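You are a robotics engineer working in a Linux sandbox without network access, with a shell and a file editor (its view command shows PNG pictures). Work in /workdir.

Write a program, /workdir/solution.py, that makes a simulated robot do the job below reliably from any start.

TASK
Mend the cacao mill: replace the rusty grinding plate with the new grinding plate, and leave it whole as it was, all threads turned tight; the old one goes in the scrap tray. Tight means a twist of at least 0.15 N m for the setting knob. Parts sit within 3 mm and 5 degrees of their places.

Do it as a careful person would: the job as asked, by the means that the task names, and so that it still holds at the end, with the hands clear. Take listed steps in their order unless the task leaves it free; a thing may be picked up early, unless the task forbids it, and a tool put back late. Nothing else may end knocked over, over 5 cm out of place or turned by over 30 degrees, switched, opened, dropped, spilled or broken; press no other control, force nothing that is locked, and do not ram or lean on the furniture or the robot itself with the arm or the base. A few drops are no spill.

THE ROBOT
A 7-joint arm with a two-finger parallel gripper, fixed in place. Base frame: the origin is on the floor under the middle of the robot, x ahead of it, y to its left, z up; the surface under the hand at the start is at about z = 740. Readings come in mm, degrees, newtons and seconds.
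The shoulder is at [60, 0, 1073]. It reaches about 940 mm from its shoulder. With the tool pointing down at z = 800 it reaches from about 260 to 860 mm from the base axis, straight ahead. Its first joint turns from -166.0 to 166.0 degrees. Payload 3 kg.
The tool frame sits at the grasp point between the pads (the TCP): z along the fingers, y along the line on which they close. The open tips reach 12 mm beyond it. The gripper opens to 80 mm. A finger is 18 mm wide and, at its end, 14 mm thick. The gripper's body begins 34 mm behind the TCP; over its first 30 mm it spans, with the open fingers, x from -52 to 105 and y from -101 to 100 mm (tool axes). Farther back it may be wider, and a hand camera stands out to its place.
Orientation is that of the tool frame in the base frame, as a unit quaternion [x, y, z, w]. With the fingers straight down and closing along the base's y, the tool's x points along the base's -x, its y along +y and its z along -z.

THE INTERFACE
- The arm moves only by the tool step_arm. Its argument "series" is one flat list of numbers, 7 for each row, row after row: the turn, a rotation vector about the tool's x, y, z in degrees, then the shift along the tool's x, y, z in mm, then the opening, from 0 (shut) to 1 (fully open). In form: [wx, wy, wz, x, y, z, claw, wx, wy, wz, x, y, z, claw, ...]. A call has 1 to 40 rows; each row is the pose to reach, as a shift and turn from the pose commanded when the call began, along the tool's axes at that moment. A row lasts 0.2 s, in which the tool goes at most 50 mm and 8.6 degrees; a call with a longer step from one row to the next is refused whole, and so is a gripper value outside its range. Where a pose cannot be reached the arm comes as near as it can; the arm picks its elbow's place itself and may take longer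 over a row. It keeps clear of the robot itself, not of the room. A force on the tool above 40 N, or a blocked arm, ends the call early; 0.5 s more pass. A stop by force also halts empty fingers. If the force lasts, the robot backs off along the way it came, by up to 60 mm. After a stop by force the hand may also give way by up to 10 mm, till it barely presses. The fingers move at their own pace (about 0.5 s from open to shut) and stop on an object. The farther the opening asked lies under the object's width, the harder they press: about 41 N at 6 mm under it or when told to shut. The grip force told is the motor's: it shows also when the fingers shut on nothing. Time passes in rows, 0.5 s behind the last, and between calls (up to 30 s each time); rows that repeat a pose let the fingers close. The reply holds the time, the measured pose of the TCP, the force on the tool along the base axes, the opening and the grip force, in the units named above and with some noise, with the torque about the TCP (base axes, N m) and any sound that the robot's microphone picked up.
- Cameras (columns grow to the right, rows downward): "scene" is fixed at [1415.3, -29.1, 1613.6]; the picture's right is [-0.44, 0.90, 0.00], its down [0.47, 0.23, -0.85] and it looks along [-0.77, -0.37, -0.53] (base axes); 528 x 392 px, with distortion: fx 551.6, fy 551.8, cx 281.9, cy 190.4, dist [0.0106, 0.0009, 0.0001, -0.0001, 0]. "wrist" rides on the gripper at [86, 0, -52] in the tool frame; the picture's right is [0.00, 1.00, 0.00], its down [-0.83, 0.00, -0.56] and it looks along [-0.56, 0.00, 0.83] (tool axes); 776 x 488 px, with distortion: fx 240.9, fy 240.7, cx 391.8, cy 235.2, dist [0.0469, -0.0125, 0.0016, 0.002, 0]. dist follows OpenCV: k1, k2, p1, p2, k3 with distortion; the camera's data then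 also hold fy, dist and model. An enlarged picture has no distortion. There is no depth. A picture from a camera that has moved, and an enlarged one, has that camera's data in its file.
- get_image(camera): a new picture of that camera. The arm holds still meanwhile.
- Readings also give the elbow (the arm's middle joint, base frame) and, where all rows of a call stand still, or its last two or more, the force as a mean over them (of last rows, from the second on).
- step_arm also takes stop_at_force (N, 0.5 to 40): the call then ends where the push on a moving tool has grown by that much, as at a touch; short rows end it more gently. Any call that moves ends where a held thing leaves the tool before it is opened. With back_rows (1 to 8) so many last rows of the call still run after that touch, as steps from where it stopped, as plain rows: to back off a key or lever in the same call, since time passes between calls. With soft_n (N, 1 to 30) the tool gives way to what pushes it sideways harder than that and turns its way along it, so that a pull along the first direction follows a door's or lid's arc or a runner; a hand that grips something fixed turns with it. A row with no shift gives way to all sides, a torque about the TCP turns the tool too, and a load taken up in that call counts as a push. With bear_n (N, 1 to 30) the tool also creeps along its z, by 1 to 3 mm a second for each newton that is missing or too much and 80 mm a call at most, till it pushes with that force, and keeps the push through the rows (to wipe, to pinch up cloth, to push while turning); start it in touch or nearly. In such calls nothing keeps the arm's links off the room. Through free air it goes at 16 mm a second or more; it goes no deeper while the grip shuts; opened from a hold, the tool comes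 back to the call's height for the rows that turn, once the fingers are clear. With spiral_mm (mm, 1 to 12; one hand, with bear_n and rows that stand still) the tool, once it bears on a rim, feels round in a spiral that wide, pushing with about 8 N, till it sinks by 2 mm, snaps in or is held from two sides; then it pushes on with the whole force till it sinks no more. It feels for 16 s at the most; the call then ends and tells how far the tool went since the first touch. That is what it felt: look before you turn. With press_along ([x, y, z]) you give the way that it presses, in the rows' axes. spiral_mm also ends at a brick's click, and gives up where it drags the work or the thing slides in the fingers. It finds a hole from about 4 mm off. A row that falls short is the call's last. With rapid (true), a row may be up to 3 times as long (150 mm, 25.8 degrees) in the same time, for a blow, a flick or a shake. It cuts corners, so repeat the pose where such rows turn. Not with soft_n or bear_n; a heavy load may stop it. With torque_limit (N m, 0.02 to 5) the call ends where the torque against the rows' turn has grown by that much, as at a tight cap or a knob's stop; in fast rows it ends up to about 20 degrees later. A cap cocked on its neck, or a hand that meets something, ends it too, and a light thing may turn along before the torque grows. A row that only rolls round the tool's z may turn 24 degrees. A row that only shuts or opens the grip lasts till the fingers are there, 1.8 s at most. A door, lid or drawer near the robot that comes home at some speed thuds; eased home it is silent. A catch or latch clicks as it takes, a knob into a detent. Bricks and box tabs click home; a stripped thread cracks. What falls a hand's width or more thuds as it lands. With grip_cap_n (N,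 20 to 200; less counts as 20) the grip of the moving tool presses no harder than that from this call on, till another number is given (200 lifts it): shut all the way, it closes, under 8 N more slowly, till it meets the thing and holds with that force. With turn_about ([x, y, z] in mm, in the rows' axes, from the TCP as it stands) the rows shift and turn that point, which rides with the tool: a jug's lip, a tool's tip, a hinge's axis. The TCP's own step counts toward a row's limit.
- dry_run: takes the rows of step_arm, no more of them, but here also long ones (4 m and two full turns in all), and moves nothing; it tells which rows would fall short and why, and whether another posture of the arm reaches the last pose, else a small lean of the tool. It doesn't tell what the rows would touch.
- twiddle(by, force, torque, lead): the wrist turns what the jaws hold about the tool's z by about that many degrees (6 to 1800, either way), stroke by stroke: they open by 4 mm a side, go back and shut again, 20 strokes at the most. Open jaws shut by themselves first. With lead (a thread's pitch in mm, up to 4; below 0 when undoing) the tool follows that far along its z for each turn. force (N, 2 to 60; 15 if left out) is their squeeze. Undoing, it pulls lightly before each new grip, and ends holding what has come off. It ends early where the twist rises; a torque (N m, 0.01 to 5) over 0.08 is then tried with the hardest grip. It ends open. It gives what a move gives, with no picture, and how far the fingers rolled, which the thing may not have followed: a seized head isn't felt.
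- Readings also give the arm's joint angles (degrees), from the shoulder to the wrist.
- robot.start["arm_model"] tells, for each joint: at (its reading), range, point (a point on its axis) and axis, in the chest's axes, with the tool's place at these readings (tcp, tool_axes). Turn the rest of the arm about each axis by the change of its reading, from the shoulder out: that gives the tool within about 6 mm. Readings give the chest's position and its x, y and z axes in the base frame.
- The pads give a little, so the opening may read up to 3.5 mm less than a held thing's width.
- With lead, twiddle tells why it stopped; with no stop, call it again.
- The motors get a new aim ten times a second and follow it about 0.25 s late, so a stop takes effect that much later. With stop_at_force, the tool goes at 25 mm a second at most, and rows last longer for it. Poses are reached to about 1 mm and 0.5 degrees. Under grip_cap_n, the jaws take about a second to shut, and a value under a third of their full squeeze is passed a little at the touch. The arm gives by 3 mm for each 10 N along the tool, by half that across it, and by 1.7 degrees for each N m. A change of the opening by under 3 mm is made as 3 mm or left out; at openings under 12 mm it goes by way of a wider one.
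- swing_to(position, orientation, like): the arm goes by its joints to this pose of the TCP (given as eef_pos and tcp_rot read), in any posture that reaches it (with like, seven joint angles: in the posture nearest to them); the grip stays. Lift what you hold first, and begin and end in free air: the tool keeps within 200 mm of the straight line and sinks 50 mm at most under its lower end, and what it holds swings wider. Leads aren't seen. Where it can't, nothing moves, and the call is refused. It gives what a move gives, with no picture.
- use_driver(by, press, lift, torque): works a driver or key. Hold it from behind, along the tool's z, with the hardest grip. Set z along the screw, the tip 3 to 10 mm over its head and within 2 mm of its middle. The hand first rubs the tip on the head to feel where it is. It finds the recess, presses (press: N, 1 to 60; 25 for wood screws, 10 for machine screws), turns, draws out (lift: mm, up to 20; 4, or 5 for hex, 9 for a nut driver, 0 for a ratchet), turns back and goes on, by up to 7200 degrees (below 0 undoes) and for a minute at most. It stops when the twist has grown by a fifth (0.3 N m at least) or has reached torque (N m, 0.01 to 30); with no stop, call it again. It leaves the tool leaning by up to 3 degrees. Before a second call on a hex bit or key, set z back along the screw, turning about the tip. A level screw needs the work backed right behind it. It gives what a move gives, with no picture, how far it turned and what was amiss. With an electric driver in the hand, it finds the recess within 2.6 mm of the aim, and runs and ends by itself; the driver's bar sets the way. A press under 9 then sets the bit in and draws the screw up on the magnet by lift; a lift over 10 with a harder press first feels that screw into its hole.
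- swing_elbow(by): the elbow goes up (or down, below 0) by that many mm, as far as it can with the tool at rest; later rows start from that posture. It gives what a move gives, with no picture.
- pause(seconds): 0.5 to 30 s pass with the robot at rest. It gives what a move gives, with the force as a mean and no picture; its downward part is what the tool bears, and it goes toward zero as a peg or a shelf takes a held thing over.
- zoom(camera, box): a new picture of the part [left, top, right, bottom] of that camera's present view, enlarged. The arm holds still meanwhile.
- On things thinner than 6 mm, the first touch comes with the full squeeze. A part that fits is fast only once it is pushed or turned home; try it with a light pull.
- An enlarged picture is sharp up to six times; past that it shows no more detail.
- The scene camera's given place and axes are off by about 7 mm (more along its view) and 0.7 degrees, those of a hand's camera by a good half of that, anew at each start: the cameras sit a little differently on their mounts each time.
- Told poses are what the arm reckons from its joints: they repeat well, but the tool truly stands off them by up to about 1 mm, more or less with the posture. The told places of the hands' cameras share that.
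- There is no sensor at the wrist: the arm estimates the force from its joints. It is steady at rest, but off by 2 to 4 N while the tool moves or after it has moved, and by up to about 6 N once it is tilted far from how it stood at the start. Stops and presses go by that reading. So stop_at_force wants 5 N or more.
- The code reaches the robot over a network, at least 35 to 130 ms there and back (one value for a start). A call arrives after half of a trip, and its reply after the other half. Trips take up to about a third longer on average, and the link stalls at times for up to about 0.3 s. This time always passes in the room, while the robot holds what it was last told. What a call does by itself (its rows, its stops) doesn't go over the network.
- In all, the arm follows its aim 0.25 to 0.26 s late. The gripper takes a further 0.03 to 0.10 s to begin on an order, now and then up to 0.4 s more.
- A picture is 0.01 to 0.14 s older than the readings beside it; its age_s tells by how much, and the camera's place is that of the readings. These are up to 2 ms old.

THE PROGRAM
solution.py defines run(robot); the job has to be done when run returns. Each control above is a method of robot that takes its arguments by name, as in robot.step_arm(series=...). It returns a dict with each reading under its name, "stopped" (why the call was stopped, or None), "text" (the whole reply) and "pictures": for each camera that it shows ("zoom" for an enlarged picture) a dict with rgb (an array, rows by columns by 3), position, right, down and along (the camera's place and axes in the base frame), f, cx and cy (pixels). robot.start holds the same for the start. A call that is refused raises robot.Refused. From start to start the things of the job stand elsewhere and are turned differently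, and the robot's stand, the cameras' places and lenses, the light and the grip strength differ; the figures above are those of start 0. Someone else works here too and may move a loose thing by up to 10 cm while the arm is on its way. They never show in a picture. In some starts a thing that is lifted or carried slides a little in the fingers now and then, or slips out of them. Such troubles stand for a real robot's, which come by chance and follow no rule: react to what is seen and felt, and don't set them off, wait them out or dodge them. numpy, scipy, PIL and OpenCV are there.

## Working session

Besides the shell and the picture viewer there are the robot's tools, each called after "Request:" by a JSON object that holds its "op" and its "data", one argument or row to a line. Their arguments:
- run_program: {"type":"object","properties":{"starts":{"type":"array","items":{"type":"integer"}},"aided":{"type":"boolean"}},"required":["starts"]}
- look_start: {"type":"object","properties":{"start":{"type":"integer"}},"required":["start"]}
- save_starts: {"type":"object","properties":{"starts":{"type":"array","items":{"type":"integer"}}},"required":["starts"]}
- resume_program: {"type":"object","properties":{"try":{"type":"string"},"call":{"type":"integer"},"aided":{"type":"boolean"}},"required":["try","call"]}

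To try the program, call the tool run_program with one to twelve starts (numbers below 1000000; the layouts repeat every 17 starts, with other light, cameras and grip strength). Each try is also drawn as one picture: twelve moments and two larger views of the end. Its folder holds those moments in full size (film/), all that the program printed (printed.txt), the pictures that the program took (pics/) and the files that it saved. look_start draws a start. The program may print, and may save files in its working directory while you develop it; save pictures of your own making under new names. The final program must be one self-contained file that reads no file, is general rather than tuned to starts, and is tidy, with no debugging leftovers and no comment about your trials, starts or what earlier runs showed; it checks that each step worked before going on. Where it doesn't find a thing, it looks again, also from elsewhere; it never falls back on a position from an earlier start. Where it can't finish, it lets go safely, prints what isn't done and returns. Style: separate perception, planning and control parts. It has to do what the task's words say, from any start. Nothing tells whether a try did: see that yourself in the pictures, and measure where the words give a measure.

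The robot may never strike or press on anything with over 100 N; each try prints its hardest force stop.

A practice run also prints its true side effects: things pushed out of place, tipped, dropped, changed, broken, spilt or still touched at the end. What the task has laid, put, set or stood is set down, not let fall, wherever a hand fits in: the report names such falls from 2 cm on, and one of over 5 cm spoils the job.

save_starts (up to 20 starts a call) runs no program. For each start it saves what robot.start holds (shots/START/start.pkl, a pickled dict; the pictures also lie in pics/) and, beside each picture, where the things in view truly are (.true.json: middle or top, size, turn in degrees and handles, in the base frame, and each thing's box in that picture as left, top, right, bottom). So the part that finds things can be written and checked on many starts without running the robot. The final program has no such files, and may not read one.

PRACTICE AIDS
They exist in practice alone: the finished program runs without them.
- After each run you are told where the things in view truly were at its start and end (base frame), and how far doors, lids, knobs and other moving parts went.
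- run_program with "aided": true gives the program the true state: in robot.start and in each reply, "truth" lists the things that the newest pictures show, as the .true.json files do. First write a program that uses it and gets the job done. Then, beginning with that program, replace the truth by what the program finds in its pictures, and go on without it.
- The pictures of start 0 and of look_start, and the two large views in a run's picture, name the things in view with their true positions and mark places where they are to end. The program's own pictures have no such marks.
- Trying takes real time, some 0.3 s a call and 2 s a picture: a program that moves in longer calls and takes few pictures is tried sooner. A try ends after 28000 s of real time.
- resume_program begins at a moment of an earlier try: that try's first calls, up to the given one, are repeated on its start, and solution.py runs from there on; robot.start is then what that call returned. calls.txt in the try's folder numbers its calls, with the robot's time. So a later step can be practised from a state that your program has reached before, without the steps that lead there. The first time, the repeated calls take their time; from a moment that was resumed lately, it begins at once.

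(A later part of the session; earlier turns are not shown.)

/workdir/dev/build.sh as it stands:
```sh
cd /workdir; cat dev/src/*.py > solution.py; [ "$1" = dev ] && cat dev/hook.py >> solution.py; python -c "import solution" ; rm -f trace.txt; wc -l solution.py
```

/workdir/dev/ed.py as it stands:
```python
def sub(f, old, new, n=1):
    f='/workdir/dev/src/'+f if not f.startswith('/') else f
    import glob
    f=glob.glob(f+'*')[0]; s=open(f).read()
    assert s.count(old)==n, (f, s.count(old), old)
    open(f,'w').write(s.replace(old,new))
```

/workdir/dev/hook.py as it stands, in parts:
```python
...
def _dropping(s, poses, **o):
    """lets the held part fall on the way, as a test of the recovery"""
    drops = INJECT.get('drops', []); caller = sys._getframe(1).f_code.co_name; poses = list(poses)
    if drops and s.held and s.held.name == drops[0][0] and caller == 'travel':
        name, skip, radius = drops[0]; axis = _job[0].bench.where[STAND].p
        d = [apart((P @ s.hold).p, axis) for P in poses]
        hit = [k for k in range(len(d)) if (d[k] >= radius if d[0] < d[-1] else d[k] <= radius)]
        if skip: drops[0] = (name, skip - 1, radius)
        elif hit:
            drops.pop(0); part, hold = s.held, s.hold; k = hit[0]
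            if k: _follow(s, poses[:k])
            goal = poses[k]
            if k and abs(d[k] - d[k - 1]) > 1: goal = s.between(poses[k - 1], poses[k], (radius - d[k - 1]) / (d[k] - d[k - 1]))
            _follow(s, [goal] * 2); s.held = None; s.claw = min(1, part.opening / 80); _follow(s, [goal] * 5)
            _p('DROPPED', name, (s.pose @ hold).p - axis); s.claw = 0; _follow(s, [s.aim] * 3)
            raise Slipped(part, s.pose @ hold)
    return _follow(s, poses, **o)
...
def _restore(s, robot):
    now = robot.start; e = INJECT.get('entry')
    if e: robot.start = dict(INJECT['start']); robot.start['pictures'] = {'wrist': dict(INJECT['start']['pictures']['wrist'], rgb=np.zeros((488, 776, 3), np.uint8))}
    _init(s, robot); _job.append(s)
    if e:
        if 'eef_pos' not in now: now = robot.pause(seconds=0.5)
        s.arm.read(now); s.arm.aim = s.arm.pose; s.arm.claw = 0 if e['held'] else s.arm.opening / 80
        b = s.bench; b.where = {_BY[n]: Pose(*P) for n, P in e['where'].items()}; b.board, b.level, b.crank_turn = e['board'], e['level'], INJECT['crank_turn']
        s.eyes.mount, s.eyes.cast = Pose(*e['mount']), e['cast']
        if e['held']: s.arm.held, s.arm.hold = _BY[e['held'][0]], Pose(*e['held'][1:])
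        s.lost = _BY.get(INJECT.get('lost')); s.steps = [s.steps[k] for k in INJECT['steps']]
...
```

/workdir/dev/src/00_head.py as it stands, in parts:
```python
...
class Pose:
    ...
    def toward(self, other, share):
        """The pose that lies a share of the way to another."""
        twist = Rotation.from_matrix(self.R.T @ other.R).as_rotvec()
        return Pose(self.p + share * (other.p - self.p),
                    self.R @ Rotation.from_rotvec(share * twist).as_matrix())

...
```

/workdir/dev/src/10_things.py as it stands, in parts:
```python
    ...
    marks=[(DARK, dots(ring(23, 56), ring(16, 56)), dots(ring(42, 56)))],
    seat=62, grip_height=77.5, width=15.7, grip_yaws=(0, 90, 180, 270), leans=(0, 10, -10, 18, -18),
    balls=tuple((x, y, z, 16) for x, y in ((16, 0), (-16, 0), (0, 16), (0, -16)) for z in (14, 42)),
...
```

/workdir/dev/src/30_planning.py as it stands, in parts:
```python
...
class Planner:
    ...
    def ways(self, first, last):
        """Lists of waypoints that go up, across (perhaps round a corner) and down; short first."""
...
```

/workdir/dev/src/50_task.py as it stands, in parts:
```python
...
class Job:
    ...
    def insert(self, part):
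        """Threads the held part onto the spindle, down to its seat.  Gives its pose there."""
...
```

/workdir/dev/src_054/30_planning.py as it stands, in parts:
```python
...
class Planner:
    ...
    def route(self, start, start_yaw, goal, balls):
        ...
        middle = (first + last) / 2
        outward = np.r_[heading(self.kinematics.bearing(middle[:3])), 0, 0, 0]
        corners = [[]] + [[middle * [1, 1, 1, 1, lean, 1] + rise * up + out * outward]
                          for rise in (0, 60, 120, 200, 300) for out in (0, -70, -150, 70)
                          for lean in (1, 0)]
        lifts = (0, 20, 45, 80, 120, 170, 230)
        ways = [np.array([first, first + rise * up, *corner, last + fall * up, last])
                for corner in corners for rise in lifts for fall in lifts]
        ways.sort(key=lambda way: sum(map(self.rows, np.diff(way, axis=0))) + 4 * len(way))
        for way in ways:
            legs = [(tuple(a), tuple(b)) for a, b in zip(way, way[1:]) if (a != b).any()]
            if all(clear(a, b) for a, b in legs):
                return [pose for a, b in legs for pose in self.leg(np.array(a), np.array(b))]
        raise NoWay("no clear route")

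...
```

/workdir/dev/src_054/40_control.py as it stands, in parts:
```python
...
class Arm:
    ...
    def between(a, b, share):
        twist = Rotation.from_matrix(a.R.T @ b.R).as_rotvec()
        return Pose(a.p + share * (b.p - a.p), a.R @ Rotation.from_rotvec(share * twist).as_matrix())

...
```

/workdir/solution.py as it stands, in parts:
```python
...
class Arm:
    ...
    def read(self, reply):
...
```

```bash
cd /workdir; cat dev/src/40_control.py; sed -n 1,280p dev/src/50_task.py
```

```text
# =================================================================================================
# Control
# =================================================================================================

class Arm:
    """Moves the tool and works the fingers, and keeps the newest readings."""

    TOUCH, BEARING = 5.0, 8.0       # forces

    def __init__(self, robot):
        self.robot = robot
        self.held = self.hold = None    # the part in the fingers, and its pose in the tool frame
        self.read(robot.start)
        self.aim, self.aim_opening = self.pose, FULL_OPENING    # what is commanded

    def read(self, reply):
        self.pose = Pose.of_tool(reply)
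        self.joints = np.array(reply["joint angles"], float)
        self.force = np.array(reply.get("mean force") or reply["ft_force"], float)
        self.opening = reply["opening"]
        self.stopped = reply["stopped"]
        if self.held and self.opening < 0.6 * self.held.width:
            part, self.held, self.aim = self.held, None, self.pose
            raise Slipped(part, self.pose @ self.hold)

    def follow(self, poses, **options):
        """Runs through the poses, one for a row.  Tells whether the last one was reached."""
        while poses:
            rows = self.rows(poses[:40])
            self.read(self.robot.step_arm(series=np.ravel(rows).tolist(), **options))
            self.aim, poses = poses[len(rows) - 1], poses[len(rows):]
            if self.stopped or self.aim.distance_to(self.pose) > 8:
                self.aim = self.pose
                return False
            # Rows count from the commanded pose, which is not told: in free air, the measured
            # one keeps the reckoning of it from drifting.
            if np.linalg.norm(self.force) < 7 and not options:
                self.aim = self.aim.toward(self.pose, 0.3)
        return True

    def rows(self, poses):
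        """The rows for as many of the poses as one call can take."""
        back, claw, rows = self.aim.inverse(), np.clip(self.aim_opening / FULL_OPENING, 0, 1), []
        for pose in poses:
            change = back @ pose
            twist = Rotation.from_matrix(change.R).as_rotvec(degrees=True)
            if rows and np.linalg.norm(twist) > 120:
                break
            rows.append([*twist, *change.p, claw])
        return rows

    def line(self, goal, step=12.0, **options):
        """A straight move, `step` mm for a row."""
        count = math.ceil(max(1, self.aim.distance_to(goal) / step, self.aim.angle_to(goal) / 5))
        poses = [self.aim.toward(goal, (k + 1) / count) for k in range(count)]
        return self.follow(poses + [goal], **options)

    def rise(self, by, step=12.0):
        self.line(self.aim.raised(by), step)

    def settle(self, goal):
        """Trims the aim till the measured pose is at the goal."""
        for _ in range(5):
            self.line(goal)
            if goal.distance_to(self.pose) < 0.45 and goal.angle_to(self.pose) < 0.3:
                break

    def feel(self, goal, step=2.0):
        """Moves toward the goal till something is in the way.  Tells whether it got there."""
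        for _ in range(8):
            before = self.pose
            if self.line(goal, step, stop_at_force=self.TOUCH):
                return True
            if before.distance_to(self.pose) < 1.0:     # else the force reading may have wandered
                break
        return False

    def height_over(self, pose):
        return self.pose.p[2] - pose.p[2]

    def spiral(self, width):
        """Presses straight down and feels round for a hole."""
        down = (self.aim.R.T @ -UP).tolist()
        self.follow([self.aim] * 10, bear_n=self.BEARING, spiral_mm=width, press_along=down)
        self.aim = self.pose

    def roll(self, by):
        """Turns the upright hand about its own axis, anticlockwise as seen from above."""
        count = math.ceil(abs(by) / 20) + 1
        poses = [self.aim.spun(-by * (k + 1) / count) for k in range(count)]
        self.follow(poses + poses[-1:])

    def jaws(self, opening):
        """Sets the fingers that wide, which lets go of what they held."""
        self.held, self.aim_opening = None, opening
        self.follow([self.aim] * 4)

    def shut(self):
        self.jaws(0.0)

    def twiddle(self, **options):
        """Turns what is between the fingers, stroke by stroke.  Tells why it ended early."""
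        reply = self.robot.twiddle(**options)
        self.read(reply)
        self.aim = self.pose
        self.aim_opening = 0.0 if reply["finger_force"] > 5 else self.opening
        return self.stopped or ""


# =================================================================================================
# The job
# =================================================================================================

class Job:
    """Takes the mill apart and puts it together again, checking each step."""

    TRIES = 8
    KNOB_TWIST = 0.3        # twice what counts as tight
    KNOB_SQUEEZE = 30.0
    TRAY_OPENING = 66.0     # frees a plate, yet fits between the tray's walls
    DRAG = 1.6              # how far the tightening knob takes the crank round with it

    def __init__(self, robot):
        self.robot, self.bench, self.arm = robot, Bench(), Arm(robot)
        self.kinematics = Kinematics(robot.start)
        self.planner = Planner(self.kinematics, self.bench)
        self.eyes = Eyes(robot, self.arm, self.bench)
        self.lost = None    # a part that has to be looked for before anything else
        self.swings = itertools.cycle((None, 0, 45, -90, 135, -180))
        self.steps = [
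            ("find the mill, the tray and the new plate", self.survey),
            ("unscrew the setting knob", lambda: self.take_off(KNOB)),
            ("take off the crank", lambda: self.take_off(CRANK)),
            ("take off the runner and hopper", lambda: self.take_off(RUNNER)),
            ("put the rusty plate in the scrap tray", self.scrap),
            ("fit the new plate", lambda: self.put_on(NEW_PLATE)),
            ("fit the runner and hopper", self.fit_runner),
            ("fit the crank", lambda: self.put_on(CRANK)),
            ("screw the setting knob tight", self.screw_on),
            ("see that the rusty plate is still in the tray", self.review),
        ]

    def mend(self):
        while self.steps:
            name, step = self.steps[0]
            self.persist(step)
            print("Done:", name)
            del self.steps[0]

    def persist(self, step):
        """Takes a step up again, from what is then seen, after a slip or another setback."""
        for _ in range(self.TRIES):
            try:
                self.recover()
                return step()
            except (Trouble, self.robot.Refused) as trouble:
                print("Setback:", trouble)
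                if isinstance(trouble, Slipped):
                    self.lose(trouble.part, trouble.pose)
                elif not self.arm.held:
                    self.lost = self.lost or next(iter(self.bench.fallen), None)
                self.back_off()
        raise Trouble("too many setbacks")

    def lose(self, part, pose):
        """Notes that a part has left the fingers at a pose, and has to be looked for."""
        self.bench.note(part, self.bench.rests(part, Pose.level(pose.p, pose.yaw))[0])
        self.bench.fallen.add(part)
        self.lost = part

    def recover(self):
        """Looks for the part that has been lost from sight, if there is one."""
        if self.lost:
            self.find(self.lost)
            self.lost = None

    def give_up(self):
        """Sets down what is held, on a free spot or else right below, and takes the hand clear."""
        for action in (self.park, self.let_go):
                if self.arm.held:
                    action()
            self.back_off()

    # --- The steps ---

    def survey(self):
        bench, eyes = self.bench, self.eyes
        eyes.mount = Pose()
        self.sight_mill()
        self.close_in()
        views = self.calibrate()
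        self.overlook()
        views.append(eyes.wide())
        self.note_mill(views[-1], bench.where[STAND])
        bench.board = board_edges(views, bench.where[STAND])
        self.note_crank()
        self.find(TRAY)
        self.find(NEW_PLATE)

    def take_off(self, part):
        self.fetch(part)
        self.park()

    def scrap(self):
        """Lays the rusty plate in the tray, which is looked at again from right above it."""
        arm, bench = self.arm, self.bench
        if bench.lies_in_tray(OLD_PLATE):
            return
        self.fetch(OLD_PLATE)
        for _ in range(4):
            tray = bench.where[TRAY]
            place = self.planner.tray_place(OLD_PLATE, arm.pose, arm.hold, self.TRAY_OPENING)
            if place is None:
                self.park()
                raise Trouble("the tray is out of reach with this grip")
            self.carry(place)
            self.keep_track(TRAY, slack=12)
            if tray.is_near(bench.where[TRAY], 8, 8):
                self.set_down(place.shifted(bench.where[TRAY].p - tray.p), self.TRAY_OPENING)
                break
        if not bench.lies_in_tray(OLD_PLATE):
            raise Trouble("the rusty plate does not lie in the tray")

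    def put_on(self, part):
        bench = self.bench
        if not bench.is_seated(part):
            self.fetch(part, bench.seats(part))
            self.release(part, self.insert(part))
        if not bench.is_seated(part):
            raise Trouble(f"the {part.name} does not sit in its place")

    def fit_runner(self):
        """Puts the runner on, and sees to it that the hopper sits straight on it."""
        arm, bench = self.arm, self.bench
        for attempt in range(self.TRIES):
            if arm.held:
                self.put_on(RUNNER)
            elif RUNNER in bench.fallen or bench.where[RUNNER].tilt > UPRIGHT:
                self.take_off(RUNNER)
            hopper, runner = self.sight_hopper(), bench.where[RUNNER]
            leeway = 2.5 if attempt or bench.on_spindle(runner) else 1.5
            if hopper.tilt < 4 and apart(hopper.p, runner.p) < leeway:
                if bench.is_seated(RUNNER):
                    return
                self.put_on(RUNNER)
            elif bench.on_spindle(runner):
                self.take_off(RUNNER)
            else:
                self.straighten(hopper)
        raise Trouble("the hopper sits askew")

    def screw_on(self):
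        arm, bench = self.arm, self.bench
        self.fetch(KNOB, bench.seats(KNOB))
        at = self.insert(KNOB)
        arm.jaws(KNOB.opening)
        bench.note(KNOB, at)
        tight = self.turn_knob(1, until="torque asked", torque=self.KNOB_TWIST)
        self.release(KNOB, bench.where[KNOB])
        if not (tight and bench.is_seated(KNOB)):
            raise Trouble("the setting knob did not screw home")

    def review(self):
        """Sees that the rusty plate has not been moved out of the tray, and ends clear of all."""
        if not self.arm.held:
            self.overlook()
            self.keep_track(TRAY, slack=12)
            self.keep_track(OLD_PLATE)
        self.scrap()
        self.overlook()

    # --- Looking ---

    def sight_mill(self):
        """Finds the mill roughly: with the fixed camera, or else with the hand looking about."""
        level = self.bench.level
        centres = grid(level * UP, 1000, 12)
        for swing in itertools.islice(self.swings, 6):
            if swing:
                ahead = np.clip(self.kinematics.bearing(self.arm.pose.p) + swing, -140, 140)
                self.travel(Pose.hand(520 * heading(ahead) + (level + 430) * UP, ahead, -20))
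            view = self.eyes.scene() if swing is None else self.eyes.wide()
            mill = spot_mill(view, centres)
            if mill:
                return self.note_mill(view, mill)
        raise Trouble("the mill is not in sight")

    def close_in(self):
        """Looks at the mill from side after side, till it and the leaflet are made out."""
        bench, eyes = self.bench, self.eyes
        used, seen = [], False
        while len(used) < 5 and not (seen and LEAFLET in bench.where):
            used.append(self.overlook(used))
            view = eyes.wide()
            mill = spot_mill(view, grid(bench.where[STAND].p, 200, 6), least=0.25)
            if mill:
                self.note_mill(view, mill)
                eyes.cast = view.cast
                seen = eyes.confirm(STAND, slack=12)
        if not seen:
            raise Trouble("the mill is not where it seemed to be")

    def note_mill(self, view, mill):
        """Notes the mill with all its parts, and the leaflet beside it, as a picture shows them."""
        bench = self.bench
        view.cast = colour_cast(view, mill)
        bench.note(STAND, mill)
        bench.crank_turn = spot_crank_turn(view, mill)
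        bench.where.pop(RUNNER, None)
        for part in (OLD_PLATE, RUNNER, CRANK, KNOB):
            bench.note(part, bench.seats(part)[0])
        self.eyes.note(LEAFLET, spot_leaflet(view, mill, bench.where.get(LEAFLET)))

    def note_crank(self):
        """Measures how the crank stands, so that it can be left the same way."""
        bench = self.bench
        self.find(CRANK)
        bench.crank_turn = bench.where[CRANK].yaw - bench.where[STAND].yaw
        if abs(wrap(bench.crank_turn, 90)) < 3:     # square with the stand, as far as can be seen
            bench.crank_turn -= wrap(bench.crank_turn, 90)
        bench.note(RUNNER, bench.seats(RUNNER)[0])
        bench.crank_turn += self.DRAG

    def overlook(self, used=()):
        """Goes to where the whole board is in sight, and gives that pose."""
        leaflet = self.bench.where.get(LEAFLET)
        [pose] = self.planner.viewpoints(
            self.bench.where[STAND].p, 430, 1, self.arm.pose, used, leans=(-20, -10, 0),
            facing=leaflet.yaw - 90 if leaflet else None)
        self.travel(pose)
        return pose

    def calibrate(self):
        """Finds how the hand's camera truly sits.  Gives the wide views taken on the way."""
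        bench, eyes = self.bench, self.eyes
        stand, close, wide = bench.where[STAND], [], []
        for pose in self.planner.viewpoints(stand.p, 270, 4, self.arm.pose):
            self.travel(pose)
            wide.append(eyes.wide())
            close.append(eyes.close(STAND, stand, 10))
        mount, stand, support = fit_mount(close, stand, bench.obstacles(ignore=(STAND,)))
        if support < 0.5:
            raise Trouble("the views of the mill's stand don't agree")
        eyes.mount, bench.level = mount, stand.p[2]
        bench.note(STAND, stand)
        for view in wide:
            view.camera = view.camera @ mount
        return wide

    def keep_track(self, thing, **options):
        if not self.eyes.confirm(thing, **options):
            self.find(thing)

    def sight_hopper(self):
        """The hopper's pose, from a close look at it and the runner."""
        arm, bench, used = self.arm, self.bench, []
        for attempt in range(3):
            if attempt or apart(arm.pose.p, bench.where[RUNNER].p) > 30:
                rim = bench.where[RUNNER] @ (0, 0, HOPPER.grip_height)
                used += self.planner.viewpoints(rim, 170, 1, arm.pose, used)
                self.travel(used[-1])
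            self.keep_track(RUNNER)
            hopper = self.eyes.hopper(bench.where[RUNNER])
            if hopper:
                return hopper
        raise Trouble("the hopper is not on the runner")

    def find(self, thing):
        """Looks for a thing where it was last, then all over the board: from here and elsewhere."""
        arm, bench = self.arm, self.bench
        everywhere = (bench.where[STAND].p, 560)
        looks = [(*everywhere, None)]       # centre, radius, and the distance to look from
        if thing in bench.where:
            last_place = np.r_[bench.where[thing].p[:2], bench.level]
            near = (last_place, 230 if thing in bench.fallen else 170)
            looks = [(*near, None), (*near, 260), (*near, 260)]
        used, loaded = [arm.pose], arm.held is not None
        for centre, radius, distance in looks + [(*everywhere, 430)] * 4:
            if distance:
                distance += 50 if loaded else 0
                with contextlib.suppress(NoWay):
                    used += self.planner.viewpoints(centre, distance, 1, arm.pose, used,
                                                    loaded=loaded)
                    self.travel(used[-1])
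            if self.eyes.search(thing, centre, radius):
                return
        raise Trouble(f"the {thing.name} is not to be found")
```

```bash
cd /workdir; sed -n 281,560p dev/src/50_task.py
```

```text
    # --- Moving about ---

    @property
    def hand_yaw(self):
        """The hand's yaw, counted along the last joint's travel."""
        about = self.kinematics.bearing(self.arm.pose.p) - self.arm.joints[6]
        return about + wrap(self.arm.aim.hand_angles[0] - about)

    def travel(self, goal):
        arm = self.arm
        balls = hand_balls(max(arm.opening, arm.aim_opening))
        if arm.held:
            load = np.array(arm.held.balls, float)
            balls = np.vstack([balls, np.c_[arm.hold @ load[:, :3], load[:, 3]]])
        if not arm.follow(self.planner.route(arm.aim, self.hand_yaw, goal, balls) + [goal]):
            raise Trouble(f"the arm did not get through ({arm.stopped or 'it fell short'})")

    def carry(self, place):
        """Brings the held part over a place."""
        hand = place @ self.arm.hold.inverse()
        self.travel(hand.raised(self.bench.headroom(self.arm.held, place)))

    def back_off(self):
        """Takes the hand straight up, clear of the spindle and of what lies on the board."""
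        arm, bench = self.arm, self.bench
        if not arm.held:
            arm.jaws(max(arm.opening, self.TRAY_OPENING))
        lowest = (arm.pose @ arm.hold).p[2] if arm.held else arm.pose.p[2] - 15
        near_mill = STAND in bench.where and apart(arm.pose.p, bench.where[STAND].p) < 70
        clear = bench.level + (SPINDLE_TOP + 25 if near_mill else 60)
        try:
            arm.rise(max(clear - lowest, 0), step=8)
        except Slipped as slip:
            self.lose(slip.part, slip.pose)
            self.back_off()

    # --- Taking parts up ---

    def fetch(self, part, seats=()):
        """Gets a part into the fingers; with `seats`, in a grip that lets it go onto one."""
        arm, bench = self.arm, self.bench
        for _ in range(10):
            if arm.held:
                return
            if bench.is_toppled(part):
                self.stand_up()
                continue
            at = bench.where[part]
            at_mill = seats or bench.on_spindle(at)
            grip = self.planner.grip(part, arm.pose, seats) if at_mill else None
            if grip:
                if self.approach(part, grip, part.opening):
                    self.lift(part)
            elif self.approach(part, self.planner.any_grip(part, at), part.opening - 10):
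                self.lift(part)
                if seats:
                    self.park()
        raise Trouble(f"the {part.name} could not be taken")

    def approach(self, part, grip, opening):
        """Brings the open fingers round a part.  Tells whether it was where it was thought to be."""
        arm, bench = self.arm, self.bench
        above = grip.raised(bench.headroom(part, bench.where[part]))
        arm.aim_opening = opening
        self.travel(above)
        grip = self.correct_grip(part, grip, above, any_turn=True)
        if grip is None:
            return False
        arm.line(grip.raised(25))
        if not arm.feel(grip, 3) and arm.height_over(grip) > 3:
            raise Trouble(f"something keeps the fingers from the {part.name}")
        arm.settle(grip)
        if part not in bench.fallen:
            grip = self.correct_grip(part, grip, above)
            if grip is None:
                return False
            arm.settle(grip)
        return True

    def correct_grip(self, part, grip, above, any_turn=False):
        """The grip, shifted to where the part is seen now; None if it has to be planned anew."""
        bench, before = self.bench, self.bench.where[part]
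        if not self.eyes.confirm(part, any_turn=any_turn):
            self.arm.line(above)
            if bench.on_spindle(before):
                self.keep_track(STAND)
            self.find(part)
            return None
        motion = bench.where[part] @ before.inverse()
        if grip.distance_to(motion @ grip) > 5 or before.angle_to(bench.where[part]) > 8:
            self.arm.line(above)
            return None
        yaw, lean, _ = grip.hand_angles
        return Pose.hand(motion @ grip.p, yaw + motion.yaw, lean)

    def lift(self, part):
        """Shuts the fingers on a part, unscrews it if need be, and raises it clear."""
        arm, bench = self.arm, self.bench
        at = bench.where[part]
        hold = arm.aim.inverse() @ at
        if part is KNOB and bench.on_spindle(at):
            if not self.turn_knob(-1, until="come off"):
                raise Trouble("the setting knob does not come off")
            at = arm.pose @ hold
        arm.shut()
        if not 0.7 * part.width < arm.opening < part.width + 4.5:
            self.lost = part
            raise Trouble(f"the fingers did not get hold of the {part.name}")
        arm.held, arm.hold = part, hold
        bench.take(part)
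        arm.rise(bench.headroom(part, at), step=7)
        self.check_hold()

    def check_hold(self):
        """Looks how the part sits in the fingers.  Tells whether that could be seen."""
        hold = self.eyes.held_part()
        self.arm.hold = hold or self.arm.hold
        return hold is not None

    def turn_knob(self, way, until, **options):
        """Screws the knob on (1) or off (-1), a turn at a time, centring on it before each.

        Tells whether the turning came to the end that is named by `until`.
        """
        arm, bench = self.arm, self.bench
        yaw = self.kinematics.middle_yaw(bench.where[KNOB].p) + 85 * way
        for _ in range(14):
            arm.jaws(KNOB.opening)
            arm.line(Pose.hand(bench.where[KNOB] @ (0, 0, KNOB.grip_height), self.hand_yaw))
            arm.roll(yaw - self.hand_yaw)
            if not self.eyes.confirm(KNOB):
                self.lost = KNOB
                raise Trouble("the setting knob is out of sight")
            arm.settle(Pose.hand(bench.where[KNOB] @ (0, 0, KNOB.grip_height), yaw))
            before = arm.pose
            why = arm.twiddle(by=360 * way, lead=THREAD_PITCH * way, force=self.KNOB_SQUEEZE,
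                              **options)
            bench.note(KNOB, bench.where[KNOB].raised(arm.height_over(before)))
            if until in why:
                return True
        return False

    # --- Putting the runner and hopper right ---

    def stand_up(self):
        """Swings the toppled runner back onto its foot, by its hopper."""
        arm, bench = self.arm, self.bench
        grip, angle = self.planner.righting(bench.where[RUNNER])
        if self.approach(RUNNER, grip, FULL_OPENING):
            arm.jaws(HOPPER.width - 4)
            swing = self.planner.swing(bench.where[RUNNER], arm.aim, angle, 36)
            arm.follow(swing, stop_at_force=20)
            arm.feel(arm.aim.raised(-20))
            arm.jaws(FULL_OPENING)
            self.lose(RUNNER, arm.pose)
            arm.rise(Bench.HOVER)
            self.recover()

    def straighten(self, hopper):
        """Lifts the hopper off the collar of the parked runner and lowers it onto it squarely."""
        arm, runner = self.arm, self.bench.where[RUNNER]
        grip = self.planner.any_grip(HOPPER, hopper)
        arm.aim_opening = FULL_OPENING
        self.travel(grip.raised(Bench.HOVER))
        if not arm.feel(grip, 3):
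            raise Trouble("something keeps the fingers from the hopper")
        arm.jaws(HOPPER.width - 4)
        arm.rise(10, step=3)
        hopper = self.eyes.hopper(runner.raised(10)) or hopper.raised(10)
        home = Pose.level(runner.p, hopper.yaw) @ hopper.inverse() @ arm.pose
        arm.settle(home.raised(10))
        arm.feel(home.raised(-3))
        arm.jaws(FULL_OPENING)
        arm.rise(Bench.HOVER)

    # --- Setting parts down ---

    def park(self):
        """Stands the held part on a free spot of the board."""
        arm, taken = self.arm, []
        for _ in range(4):
            place = self.planner.parking(arm.held, arm.pose, arm.hold, taken)
            self.carry(place)
            if self.eyes.is_bare(arm.held, place):
                return self.set_down(place)
            taken.append(place)
        raise Trouble(f"no free place for the {arm.held.name}")

    def set_down(self, place, opening=None):
        """Lowers the held part till it touches, and lets go."""
        arm = self.arm
        doubt = 6 if self.check_hold() and place.tilt < 1 else 30
        hand = place @ arm.hold.inverse()
        arm.line(hand.raised(doubt + 4))
        if arm.feel(hand.raised(-16)) or arm.height_over(hand) > doubt:
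            raise Trouble(f"the {arm.held.name} did not touch down where it should")
        self.release(arm.held, place, opening)

    def let_go(self):
        """Lowers the held part onto whatever is under it."""
        arm = self.arm
        arm.feel(arm.aim.raised(self.bench.level - 20 - arm.pose.p[2]), 4)
        arm.jaws(arm.held.opening)

    def release(self, part, place, opening=None):
        """Lets go of the part that stands at `place`, rises, and looks at it."""
        arm, bench = self.arm, self.bench
        arm.jaws(opening or part.opening - 4)
        bench.note(part, place)
        arm.rise(bench.headroom(part, place))
        if place.tilt > 1:
            self.lose(part, place)
        elif not self.eyes.confirm(part, any_turn=True):
            self.lost = part
        self.recover()

    def insert(self, part):
        """Threads the held part onto the spindle, down to its seat.  Gives its pose there."""
        arm, bench = self.arm, self.bench
        short, leeway = (KNOB_THREAD, 4.5) if part is KNOB else (0, 2)
        for twist in (0, 0, 4, -4):
            seat = self.aim_at_spindle(part).raised(short).spun(twist)
            hand = seat @ arm.hold.inverse()
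            arm.settle(hand.raised(bench.level + SPINDLE_TOP + 3 - seat.p[2]))
            arm.feel(hand.raised(-5), 2.5)
            for _ in range(3):
                if arm.height_over(hand) > leeway:
                    arm.spiral(3)
            if arm.height_over(hand) <= leeway:
                return seat
            arm.rise(bench.level + SPINDLE_TOP + 25 - (arm.pose @ arm.hold).p[2], step=8)
        self.park()
        raise Trouble(f"the {part.name} does not go onto its seat")

    def aim_at_spindle(self, part):
        """Brings the held part over the spindle and looks at both.  Gives the seat to go for."""
        arm, bench = self.arm, self.bench
        seat, stand = self.planner.seat(part, arm.pose, arm.hold), bench.where[STAND]
        for attempt in range(4):
            if seat is None:
                break
            self.carry(seat)
            if attempt == 0:
                self.keep_track(STAND)
            if stand.is_near(bench.where[STAND], 1, 1):
                bench.note(STAND, stand)    # it has not moved, and was measured better before
            if not self.check_hold():
                break
            seat = self.planner.seat(part, arm.pose, arm.hold)
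            if seat and arm.pose.is_near(seat @ arm.hold.inverse(), 8, 6):
                return seat
        self.park()
        raise Trouble(f"the {part.name} needs a new grip")


def run(robot):
    job = Job(robot)
    try:
        job.mend()
    except Exception as trouble:    # whatever it is, the hand must not stay loaded
        print("Stopped:", trouble)
        job.give_up()
        print("Not done:", "; ".join(name for name, _ in job.steps))
```

```bash
cd /workdir; sed -n 1,402p dev/src/30_planning.py
```

```text
# =================================================================================================
# Planning
# =================================================================================================

def excess(values, scale):
    """A cost that grows with the square of what lies above zero."""
    return (np.maximum(0, values) / scale) ** 2


class Kinematics:
    """The arm's joints, from the robot's own model, and balls that cover its links."""

    HAND_LENGTH = 260.0

    def __init__(self, start):
        model = start["arm_model"]
        origin, axes = np.array(start["chest position"]), np.array(start["chest axes"])
        self.at = np.array(model["at"], float)
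        self.low, self.high = np.array(model["range"], float).T
        self.points = origin + np.array(model["point"]) @ axes
        self.axes = unit(np.array(model["axis"]) @ axes)
        self.tool = Pose.of_tool(start)
        self.shoulder = self.points[0]

        elbow, wrist, flange = self.points[3], self.points[5], self.points[6]
        hinge, forearm, pitch, spin = self.axes[3:]
        balls = [(3, elbow + side * hinge, 62) for side in (-40, 40)]
        balls += [(4, wrist - back * forearm, 58) for back in (200, 260, 320)]
        balls += [(4, wrist - back * forearm + side * pitch, 45)
                  for back in (0, 60, 120) for side in (-60, 0, 60)]
        balls += [(5, wrist, 55)] + [(5, flange - back * spin, 56) for back in (50, 100, 130)]
        self.ball_links, self.ball_centres, self.ball_radii = map(np.array, zip(*balls))

    def motions(self, joints):
        """How each link has moved from the model's posture, for rows of joint angles."""
        R, p = np.tile(np.eye(3), (len(joints), 1, 1)), np.zeros((len(joints), 3))
        links = []
        for point, axis, change in zip(self.points, self.axes, np.radians(joints - self.at).T):
            step = Rotation.from_rotvec(change[:, None] * axis).as_matrix()
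            p = p + np.einsum("nij,nj->ni", R, point - step @ point)
            R = R @ step
            links.append((R, p))
        return links

    def balls(self, joints):
        links = self.motions(joints)
        return np.stack([links[k][0] @ centre + links[k][1]
                         for k, centre in zip(self.ball_links, self.ball_centres)], axis=1)

    def bearing(self, point):
        return azimuth(point - self.shoulder)

    def middle_yaw(self, point):
        """The tool's yaw at a point, with the last joint in the middle of its travel."""
        return self.bearing(point) - (self.low[6] + self.high[6]) / 2

    def wound_yaw(self, pose):
        """The tool's yaw, counted within the travel of the last joint."""
        middle = self.middle_yaw(pose.p)
        return middle + wrap(pose.hand_angles[0] - middle)

    def solve(self, poses):
        """Elbow-up joint angles for the poses, and whether each one is reached.

        The hand begins upright and leans by degrees, which keeps the wrist from flipping.
        """
        wrists = np.array([pose @ (0, 0, -self.HAND_LENGTH) for pose in poses])
        angles = np.array([pose.hand_angles for pose in poses])
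        joints = np.tile([0.0, 25, 0, 100, 0, 55, 0], (len(poses), 1))
        joints[:, 0] = [self.bearing(pose.p) for pose in poses]
        joints[:, 6] = joints[:, 0] - [self.wound_yaw(pose) for pose in poses]
        relaxing = np.array([0, 0, 0.3, 0, 0.08, 0, 0])
        for share in np.clip(np.linspace(-0.2, 2.0, 26), 0, 1):
            axes = turn("ZYX", angles * [1, -share, share]) @ turn("y", 180)
            goal = wrists + self.HAND_LENGTH * axes[:, :, 2]
            error, jacobian = self.linearise(joints, goal, axes)
            across = jacobian.transpose(0, 2, 1)
            inverse = across @ np.linalg.inv(jacobian @ across + 1e-3 * np.eye(6))
            drift = -relaxing * np.radians(joints)
            error_left = error - np.einsum("nij,nj->ni", jacobian, drift)
            step = drift + np.einsum("nij,nj->ni", inverse, error_left)
            step /= np.maximum(1, np.abs(step).max(axis=1, keepdims=True) / 0.4)
            joints = np.clip(joints + np.degrees(step), self.low, self.high)
        return joints, np.linalg.norm(error, axis=1) < 0.012

    def linearise(self, joints, goal, axes):
        """The tool's error, with 300 mm counting as a radian, and how the joints change it."""
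        links = self.motions(joints)
        R, p = links[-1]
        tcp = R @ self.tool.p + p
        twist = Rotation.from_matrix(axes @ (R @ self.tool.R).transpose(0, 2, 1)).as_rotvec()
        jacobian = np.zeros((len(joints), 6, 7))
        for k, (R, p) in enumerate(links):
            axis = R @ self.axes[k]
            jacobian[:, :3, k] = np.cross(axis, tcp - (R @ self.points[k] + p)) / 300
            jacobian[:, 3:, k] = axis
        return np.hstack([(goal - tcp) / 300, twist]), jacobian

    def strain(self, joints):
        """A cost for postures near a joint's end, a stretched elbow or a straight wrist."""
        room = np.minimum(joints - self.low, self.high - joints).min(axis=1)
        elbow, wrist = joints[:, 3], np.hypot(joints[:, 5], 0.25 * joints[:, 4])
        cost = excess(35 - room, 15) + excess(65 - elbow, 20) + excess(28 - wrist, 10)
        cost += (joints[:, 2] / 50) ** 2 + (joints[:, 4] / 120) ** 2
        return np.where((room < 8) | (elbow < 31), np.inf, cost)


# Balls (x, y, z, radius in the tool frame) that cover the gripper's body and its camera.
BODY_BALLS = np.array(
    [(0, y, z, r) for y in range(-84, 85, 21) for z, r in ((-54, 21), (-78, 25), (-102, 30))]
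    + [(-43, y, z, 12) for y in (-14, 0, 14) for z in (-54, -74)]
    + [(92, 0, -66, 21), (58, 0, -83, 12)], float)


def hand_balls(opening=FULL_OPENING):
    fingers = [(0, side * (opening / 2 + out), z, radius)
               for side in (-1, 1) for out, z, radius in ((5, 2, 12), (14, -20, 14))]
    return np.vstack([BODY_BALLS, fingers])


def body_bottom(hand):
    """The height of the lowest point of the gripper's body and camera."""
    return ((hand @ BODY_BALLS[:, :3])[:, 2] - BODY_BALLS[:, 3]).min()


def clearance(centres, radii, obstacles):
    """The least gap between balls (rows of them, one row for a pose) and the obstacles."""
    gap = np.full(centres.shape[:-1], 1e3)
    for obstacle in obstacles:
        gap = np.minimum(gap, obstacle.distance(centres) - radii)
    return gap.min(axis=-1)


def hand_gaps(poses, balls, obstacles):
    return clearance(np.array([pose @ balls[:, :3] for pose in poses]), balls[:, 3], obstacles)


def cheapest(options, costs, purpose):
    if not np.isfinite(costs).any():
        raise NoWay(f"no clear way to {purpose}")
    return options[int(np.argmin(costs))]


class Planner:
    """Chooses grips, viewpoints, parking places and routes that are in reach and clear."""

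    HAND_GAP, ARM_GAP, ROUTE_GAP = 3.0, 20.0, 22.0
    LEANS = (-45, 30)       # how far the hand may lean when it sets a part down

    def __init__(self, kinematics, bench):
        self.kinematics, self.bench = kinematics, bench

    # --- Costs ---

    def arm_gaps(self, joints):
        obstacles = [*self.bench.obstacles(), self.bench.table]
        return clearance(self.kinematics.balls(joints), self.kinematics.ball_radii, obstacles)

    def costs(self, options, opening=FULL_OPENING, ignore=(), least_gap=HAND_GAP):
        """The cost of each option, a list of tool poses that all have to be taken."""
        poses = [pose for option in options for pose in option]
        joints, reached = self.kinematics.solve(poses)
        hand = hand_gaps(poses, hand_balls(opening), self.bench.obstacles(ignore))
        arm = self.arm_gaps(joints)
        cost = self.kinematics.strain(joints) + 20 / np.clip(hand, 1, 40) + excess(45 - arm, 12)
        cost[~reached | (hand < least_gap) | (arm < self.ARM_GAP)] = np.inf
        ends = np.cumsum([len(option) for option in options])
        return np.array([part.max() for part in np.split(cost, ends[:-1])])

    def effort(self, poses, others):
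        """A small cost for turning the hand between each pose and its counterpart, or one pose."""
        yaw = self.kinematics.wound_yaw
        others = itertools.repeat(others) if isinstance(others, Pose) else others
        return np.array([abs(yaw(a) - yaw(b)) / 180 for a, b in zip(poses, others)])

    def handling(self, part, places, hands, opening=None, least_gap=HAND_GAP):
        """The cost of each hand pose that takes up, or lets go of, the part at its place."""
        bench = self.bench
        ignore = [RUNNER if part is HOPPER else part]
        if bench.on_spindle(places[0]):
            ignore += bench.mill
        options = [[hand, hand.raised(bench.headroom(part, place))]
                   for place, hand in zip(places, hands)]
        return self.costs(options, opening or part.opening, ignore, least_gap)

    # --- Where to look from ---

    def viewpoints(self, point, distance, count, now, used=(), leans=(-40, -20, 0, 15),
                   facing=None, loaded=False):
        """Tool poses that show a point clear of the fingers and their load, from unused sides."""
        if loaded:
            sights = [(-14, 30), (-14, -30)]
        else:
            sights = [(-18, 0), (-4, 0)] if distance < 400 else [(-18, 0)]
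        poses = []
        for yaw, lean, sight in itertools.product(ANY_YAW, leans, sights):
            R = Pose.hand((0, 0, 0), yaw, lean).R
            poses.append(Pose(point - R @ (CAMERA_AT + distance * turn("yx", sight) @ UP), R))
        costs = self.costs([[pose] for pose in poses]) + 0.3 * self.effort(poses, now)
        gaps = hand_gaps(poses, hand_balls(), self.bench.obstacles())
        costs[gaps < (100 if loaded else 30)] = np.inf
        if facing is not None:
            costs += [abs(wrap(pose.hand_angles[0] - facing)) / 30 for pose in poses]
        chosen = []
        for _ in range(count):
            repeats = [sum(3 * math.exp(-(pose.angle_to(other) / 70) ** 2)
                           for other in (*used, *chosen)) for pose in poses]
            chosen.append(cheapest(poses, costs + repeats, "look"))
        return sorted(chosen, key=self.kinematics.wound_yaw)

    # --- How to take hold ---

    def grip(self, part, now, seats=()):
        """The best grip on an upright part, which also suits one of the seats; or None."""
        at = self.bench.where[part]
        if at.tilt > UPRIGHT or part in self.bench.fallen:
            return None
        hands = []
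        for yaw, lean in itertools.product(part.grip_yaws, part.leans):
            rise = 0.1 * abs(lean) if part is RUNNER else 0     # keeps the tips off its shoulder
            hands.append(Pose.hand(at @ (0, 0, part.grip_height + rise), at.yaw + yaw, lean))
        costs = self.handling(part, [at] * len(hands), hands) + 0.3 * self.effort(hands, now)
        costs += [abs(hand.hand_angles[1] - part.leans[0]) / 15 for hand in hands]
        if part is CRANK:
            costs[1] += 1       # rather with its arm on the camera's side
        later = []
        for seat in seats:
            fitting = [seat @ at.inverse() @ hand for hand in hands]
            later.append(self.handling(part, [seat] * len(hands), fitting)
                         + self.effort(hands, fitting))
        if later:
            costs += np.min(later, axis=0)

        # A plate that lies awkwardly is better laid down afresh first.
        limit = 12 if part is NEW_PLATE and not self.bench.on_spindle(at) else np.inf
        return hands[int(costs.argmin())] if costs.min() < limit else None

    def any_grip(self, part, at):
        """A grip that serves to lay a fallen, tilted or awkwardly placed part down afresh."""
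        height = part.grip_height - 2 if part in PLATES else part.grip_height
        places = [((0, 0, height), part.grip_yaws, 0)]
        places += [(handle, ANY_YAW, 2) for handle in part.handles]
        floor, hands, costs = part.bottom(at), [], []
        for (point, yaws, cost), lean in itertools.product(places, range(-180, 180, 5)):
            for hand in (at @ Pose.hand(point, yaw, lean) for yaw in yaws):
                yaw, slant, roll = hand.hand_angles
                if abs(slant) >= 62 or abs(roll) >= 15:
                    continue
                for short in (0, 6):
                    grip = Pose.hand(hand @ (0, 0, -short), yaw, slant)
                    tips = grip @ [(-9, 0, 12), (9, 0, 12)]
                    grip = grip.raised(max(0, floor + 1.5 - tips[:, 2].min()))
                    if body_bottom(grip) > floor + 5:
                        hands.append(grip)
                        costs.append(cost + short + math.hypot(1, lean / 10) + abs(roll) / 3)
        if hands:
            costs += self.handling(part, [at] * len(hands), hands, part.opening - 10, least_gap=0)
        return cheapest(hands, costs, f"take the {part.name}")

    def righting(self, at):
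        """The grip on the toppled hopper, and the angle by which to swing it up."""
        lying = Pose(at.p, turn("ZY", (azimuth(at.R[:, 2]), at.tilt)))
        options = [(lying @ Pose.hand((0, 0, 48), yaw, lean * way), at.tilt - left)
                   for yaw, way in ((0, 1), (180, -1)) for lean in range(30, 101, 10)
                   for left in (0, 10, 20, 30)]
        paths = [self.swing(at, grip, angle, 4) for grip, angle in options]
        costs = self.costs([[path[0].raised(Bench.HOVER), *path] for path in paths],
                           ignore=(RUNNER,))
        costs += [excess(at.tilt - angle, 12) for _, angle in options]
        costs[[min(map(body_bottom, path)) < TOPPLED.bottom(at) + 8 for path in paths]] = np.inf
        return cheapest(options, costs, "stand the runner up")

    @staticmethod
    def swing(at, grip, angle, count):
        """Hand poses that swing the toppled hopper up, about the rim of the runner's foot."""
        toward = azimuth(at.R[:, 2])
        foot = at.p + turn("ZY", (toward, at.tilt)) @ (28, 0, -3)
        return [Pose(foot + 10 * share * UP, tipped(toward, -angle * share)) @ grip.shifted(-foot)
                for share in np.linspace(0, 1, count)]

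    # --- Where to set down ---

    def attitude(self, part, hold):
        """The most upright pose that the hand can give the held part on a level top at z = 0."""
        lean = math.degrees(math.atan2(-hold.R[0, 2], -hold.R[2, 2]))
        pose = Pose(R=hold.R.T @ turn("y", lean - np.clip(lean, *self.LEANS)) @ hold.R)
        return pose.raised(-part.bottom(pose))

    def parking(self, part, now, hold, taken=()):
        """A free place on the board for the held part, out of the way of the work."""
        at, attitude = now @ hold, self.attitude(part, hold)
        yaw = now.hand_angles[0] - (attitude @ hold.inverse()).hand_angles[0]
        lying = attitude.tilt > 25      # it may then fall on its side again, and need another grip
        widest = 180 if lying else 90 if part in (CRANK, *PLATES) or at.tilt > UPRIGHT else 0
        centres = grid(self.bench.where[STAND].p, 440, 40 if lying else 20)
        options = []
        for spin in range(-widest, widest + 1, 45):
            costs = self.crowding(part, centres, yaw + spin, taken)
            costs += np.linalg.norm((centres - at.p)[:, :2], axis=1) / 150 + abs(spin) / 180
            options += [(cost, Pose.level(centre, yaw + spin) @ attitude)
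                        for cost, centre in zip(costs, centres) if np.isfinite(cost)]
        if not options:
            raise Trouble(f"no free place for the {part.name}")
        costs, places = zip(*sorted(options, key=lambda option: option[0])[:400])
        hands = [place @ hold.inverse() for place in places]
        costs = costs + self.handling(part, places, hands)
        if lying:
            lean = max(self.LEANS) if hands[0].hand_angles[1] < 0 else min(self.LEANS)
            again = [Pose.hand(hand.p, hand.hand_angles[0], lean) for hand in hands]
            costs += np.minimum(self.handling(part, places, again), 30)
        return cheapest(places, costs, f"set the {part.name} down")

    def crowding(self, part, centres, yaw, taken):
        """The cost of standing the part at each of the centres, by what is round it."""
        bench, footprint = self.bench, np.array(part.footprint)
        feet, radii = centres[:, None] + (footprint * (1, 1, 0)) @ turn("z", -yaw), footprint[:, 2]
        kept_free = [Drum(55, 0, 20, pose=pose) for pose in (*taken, bench.where[TRAY])]
        gap = clearance(feet + 5 * UP, radii, bench.obstacles() + kept_free)
        edge = (bench.margins(feet).min(axis=-1) - radii).min(axis=1)
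        reach = np.linalg.norm((centres - self.kinematics.shoulder)[:, :2], axis=1)
        costs = excess(70 - gap, 25) + excess(50 - edge, 20)

        # The leaning hand that carries a plate needs room.
        room = 200 if part is RUNNER else 150
        for thing in (TRAY, NEW_PLATE) if part in (KNOB, CRANK) else (TRAY, NEW_PLATE, STAND):
            if thing in bench.where:
                costs += excess(room - np.linalg.norm(centres - bench.where[thing].p, axis=1), 40)
        return np.where((edge > 15) & (gap > 20) & (reach > 330) & (reach < 830), costs, np.inf)

    def tray_place(self, part, now, hold, opening):
        """The best place in the tray for the held part; or None."""
        tray = self.bench.where[TRAY]
        places = [Pose.level(tray @ (x, y, TRAY_FLOOR), yaw) for yaw in range(0, 360, 10)
                  for x in (-16, 0, 16) for y in (-16, 0, 16)]
        hands = [place @ hold.inverse() for place in places]
        costs = self.handling(part, places, hands, opening) + self.effort(hands, now)
        costs += [apart(place.p, tray.p) / 20 for place in places]
        return places[int(costs.argmin())] if np.isfinite(costs).any() else None

    def seat(self, part, now, hold):
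        """The seat that the held part can best be brought to; or None."""
        seats = self.bench.seats(part)
        hands = [seat @ hold.inverse() for seat in seats]
        costs = self.handling(part, seats, hands) + self.effort(hands, now)
        return seats[int(costs.argmin())] if np.isfinite(costs).any() else None

    # --- How to get there.  A waypoint is (x, y, z, yaw, lean, roll). ---

    def route(self, start, start_yaw, goal, balls):
        """Tool poses along the shortest clear way, one for a row."""
        first = np.r_[start.p, start_yaw, start.hand_angles[1:]]
        last = np.r_[goal.p, self.kinematics.wound_yaw(goal), goal.hand_angles[1:]]
        obstacles = [*self.bench.obstacles(), self.bench.table]
        end_gaps = np.minimum(hand_gaps([start, goal], balls, obstacles) - 2, 10)
        least_bend = min(50, self.kinematics.solve([start, goal])[0][:, 3].min() - 3)

        @functools.cache
        def is_clear(a, b):
            steps = np.linspace(a, b, 2 + int(self.rows(np.subtract(b, a)) * 2))
            poses = [Pose.hand(step[:3], *step[3:]) for step in steps]
            wanted = self.ROUTE_GAP
            for end, gap in zip((first, last), end_gaps):
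                away = np.hypot(*(steps - end)[:, :2].T) + np.abs(steps - end)[:, 3:].sum(axis=1)
                wanted = np.minimum(wanted, gap + 0.15 * away)
            if (hand_gaps(poses, balls, obstacles) < wanted).any():
                return False
            joints, reached = self.kinematics.solve(poses[::-2])
            smooth = np.abs(np.diff(joints, axis=0)).max(initial=0) < 30
            return (smooth and reached.all() and joints[:, 3].min() > least_bend
                    and self.arm_gaps(joints).min() > self.ARM_GAP)

        for way in self.ways(first, last):
            legs = [(a, b) for a, b in zip(way, way[1:]) if (a != b).any()]
            if all(is_clear(tuple(a), tuple(b)) for a, b in legs):
                return [pose for a, b in legs for pose in self.leg(a, b)]
        raise NoWay("no clear route")

    def ways(self, first, last):
        """Lists of waypoints that go up, across (perhaps round a corner) and down; short first."""
        up, middle = np.r_[UP, 0, 0, 0], (first + last) / 2
        outward = np.r_[heading(self.kinematics.bearing(middle[:3])), 0, 0, 0]
        corners = [[]] + [[middle * [1, 1, 1, 1, lean, 1] + rise * up + out * outward]
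                          for rise in (0, 60, 120, 200, 300) for out in (0, -70, -150, 70)
                          for lean in (1, 0)]
        lifts = (0, 20, 45, 80, 120, 170, 230)
        ways = [np.array([first, first + rise * up, *corner, last + fall * up, last])
                for corner in corners for rise in lifts for fall in lifts]
        return sorted(ways, key=lambda way: sum(map(self.rows, np.diff(way, axis=0))) + 4 * len(way))

    @staticmethod
    def rows(change):
        """How many rows the change between two waypoints takes at travelling speed."""
        return max(np.linalg.norm(change[:3]) / 28, np.abs(change[3:]).sum() / 7.5)

    def leg(self, first, last):
        """Poses from one waypoint to the next, easing in and out."""
        middles = np.arange(math.ceil(self.rows(last - first)) + 2) + 0.5
        steps = np.minimum(np.minimum(middles, middles[::-1]), 2)
        shares = np.cumsum(steps) / steps.sum()
        return [Pose.hand(at[:3], *at[3:]) for at in first + shares[:, None] * (last - first)]
```

```bash
cd /workdir; awk 'length>100{print FILENAME":"FNR": "$0}' dev/src/*.py; python - <<'E'
import ast,re
s=open('solution.py').read(); t=ast.parse(s)
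defs=set()
for n in ast.walk(t):
    if isinstance(n,(ast.FunctionDef,ast.ClassDef)): defs.add(n.name)
    if isinstance(n,ast.Name) and isinstance(n.ctx,ast.Store): defs.add(n.id)
    if isinstance(n,ast.Attribute) and isinstance(n.ctx,ast.Store): defs.add(n.attr)
    if isinstance(n,ast.alias): defs.add(n.asname or n.name)
    if isinstance(n,ast.arg): defs.add(n.arg)
used=set()
for n in ast.walk(t):
    if isinstance(n,ast.Name) and isinstance(n.ctx,ast.Load): used.add(n.id)
    if isinstance(n,ast.Attribute) and isinstance(n.ctx,ast.Load): used.add(n.attr)
print(sorted(defs-used))
import builtins
print('undefined', sorted({n.id for n in ast.walk(t) if isinstance(n,ast.Name) and isinstance(n.ctx,ast.Load)}-defs-set(dir(builtins))))
# per function unused locals
for f in ast.walk(t):
    if isinstance(f,ast.FunctionDef):
        st={n.id for n in ast.walk(f) if isinstance(n,ast.Name) and isinstance(n.ctx,ast.Store)}|{a.arg for a in f.args.args}
        ld={n.id for n in ast.walk(f) if isinstance(n,ast.Name) and isinstance(n.ctx,ast.Load)}
        d=st-ld-{'_','self','cls'}
        if d: print(f.name,d)
E
```

```text
dev/src/30_planning.py:388:         return sorted(ways, key=lambda way: sum(map(self.rows, np.diff(way, axis=0))) + 4 * len(way))
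dev/src/50_task.py:342:         """Brings the open fingers round a part.  Tells whether it was where it was thought to be."""
['_', '__matmul__', 'run']
undefined ['slip', 'trouble']
```

```bash
cd /workdir; python - <<'E'
import sys; sys.path.insert(0,'dev')
from ed import sub
sub('30','''        return sorted(ways, key=lambda way: sum(map(self.rows, np.diff(way, axis=0))) + 4 * len(way))
''','''        ways.sort(key=lambda way: sum(map(self.rows, np.diff(way, axis=0))) + 4 * len(way))
        return ways
''')
sub('50','"""Brings the open fingers round a part.  Tells whether it was where it was thought to be."""','"""Brings the open fingers round a part.  Tells whether it lay where it was expected."""')
sub('10','grip_height=77.5','grip_height=76')
H='/workdir/dev/hook.py'
sub(H,'s.between(poses[k - 1], poses[k], (radius','poses[k - 1].toward(poses[k], (radius')
sub(H,'s.claw = min(1, part.opening / 80)','s.aim_opening = part.opening')
sub(H,'s.claw = 0;','s.aim_opening = 0;')
sub(H,"s.arm.claw = 0 if e['held'] else s.arm.opening / 80","s.arm.aim_opening = 0 if e['held'] else s.arm.opening")
E
sh dev/build.sh dev; cat dev/brief.py; cat dev/margin.py
```

```text
2258 solution.py
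"""condensed trace: only what is out of the ordinary"""
import sys,re,glob
for d in sorted(sum((glob.glob(f'/workdir/runs/{a}*') for a in sys.argv[1:]),[])):
    print('==',d.split('/')[-1]); gaps=[]; sups={}; tw=0
    for l in open(d+'/trace.txt'):
        l=l.rstrip()
        m=re.search(r'gap (-?\d+)',l)
        if m:
            gaps.append(int(m[1]))
            if int(m[1])>30: continue
        m=re.search(r'(measure|held) (.*?) (err \[(.*?)\] yaw (\S+)|\[).* sup (\S+)',l)
        if m and 'NONE' not in l:
            sups[m[2]]=min(sups.get(m[2],1),float(m[6]))
            sl=re.search(r'array\(\[(.*?)\]\), (\S+)\)',l)
            big=m[4] and (max(abs(float(x)) for x in m[4].split())>2.8 or abs(float(m[5]))>2)
            if sl and (max(abs(float(x)) for x in sl[1].split(','))>2.5 or float(sl[2])>3): big=True
            if not big: continue
        if 'twiddle' in l: tw+=1; continue
        if re.search(r'feel True|  shut|FETCH|PARK|FIND (crank|scrap|new)',l) and '!!' not in l and not ('FIND' in l and float(l.split()[0])>100): continue
        m=re.search(r'feel False \[(.*?)\]',l)
        if m and (14<float(m[1].split()[2])<18.5 or 3<float(m[1].split()[2])<7): continue
        if ' mill [' in l or 'INSERT' in l or 'END' in l or ('measure' in l and float(l.split()[0])<60 and ('scrap' in l or 'stand err' in l)): continue
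        l=l.replace('; the commanded pose is now the measured one','').replace('stopped in row 10: it sank and bears again, or is held from two sides','sank')
        print(l[:200])
    print('  min gap',min(gaps,default=0),'twiddles',tw,'min sup',' '.join(f'{k[:5]} {v}' for k,v in sups.items()))
import sys,glob,pickle,numpy as np
def wrap(a,p): return (a+p/2)%p-p/2
for pat in sys.argv[1:]:
  for d in sorted(glob.glob(f'/workdir/runs/{pat}*')):
    try: L=pickle.load(open(d+'/log.pkl','rb'))
    except Exception: continue
    first={}
    for e in L:
        for n,t in e['truth'].items(): first.setdefault(n,t)
    last=L[-1]['truth']; out=[]
    for n,m,p in (('grinding plate','rusty grinding plate',90),('mill runner',)*2+(90,),('copper hopper',)*2+(360,),('mill crank',)*2+(360,),('setting knob',)*2+(1e-9,)):
        if n in last and m in first:
            a,b=first[m],last[n]; out.append('%s %s %+d°/%d'%(n.split()[-1][:5],(np.array(b['centre'])-a['centre']).astype(int),wrap(b['yaw']-a['yaw'],p),b['tilt']))
    print(d[-12:],' | '.join(out))
```

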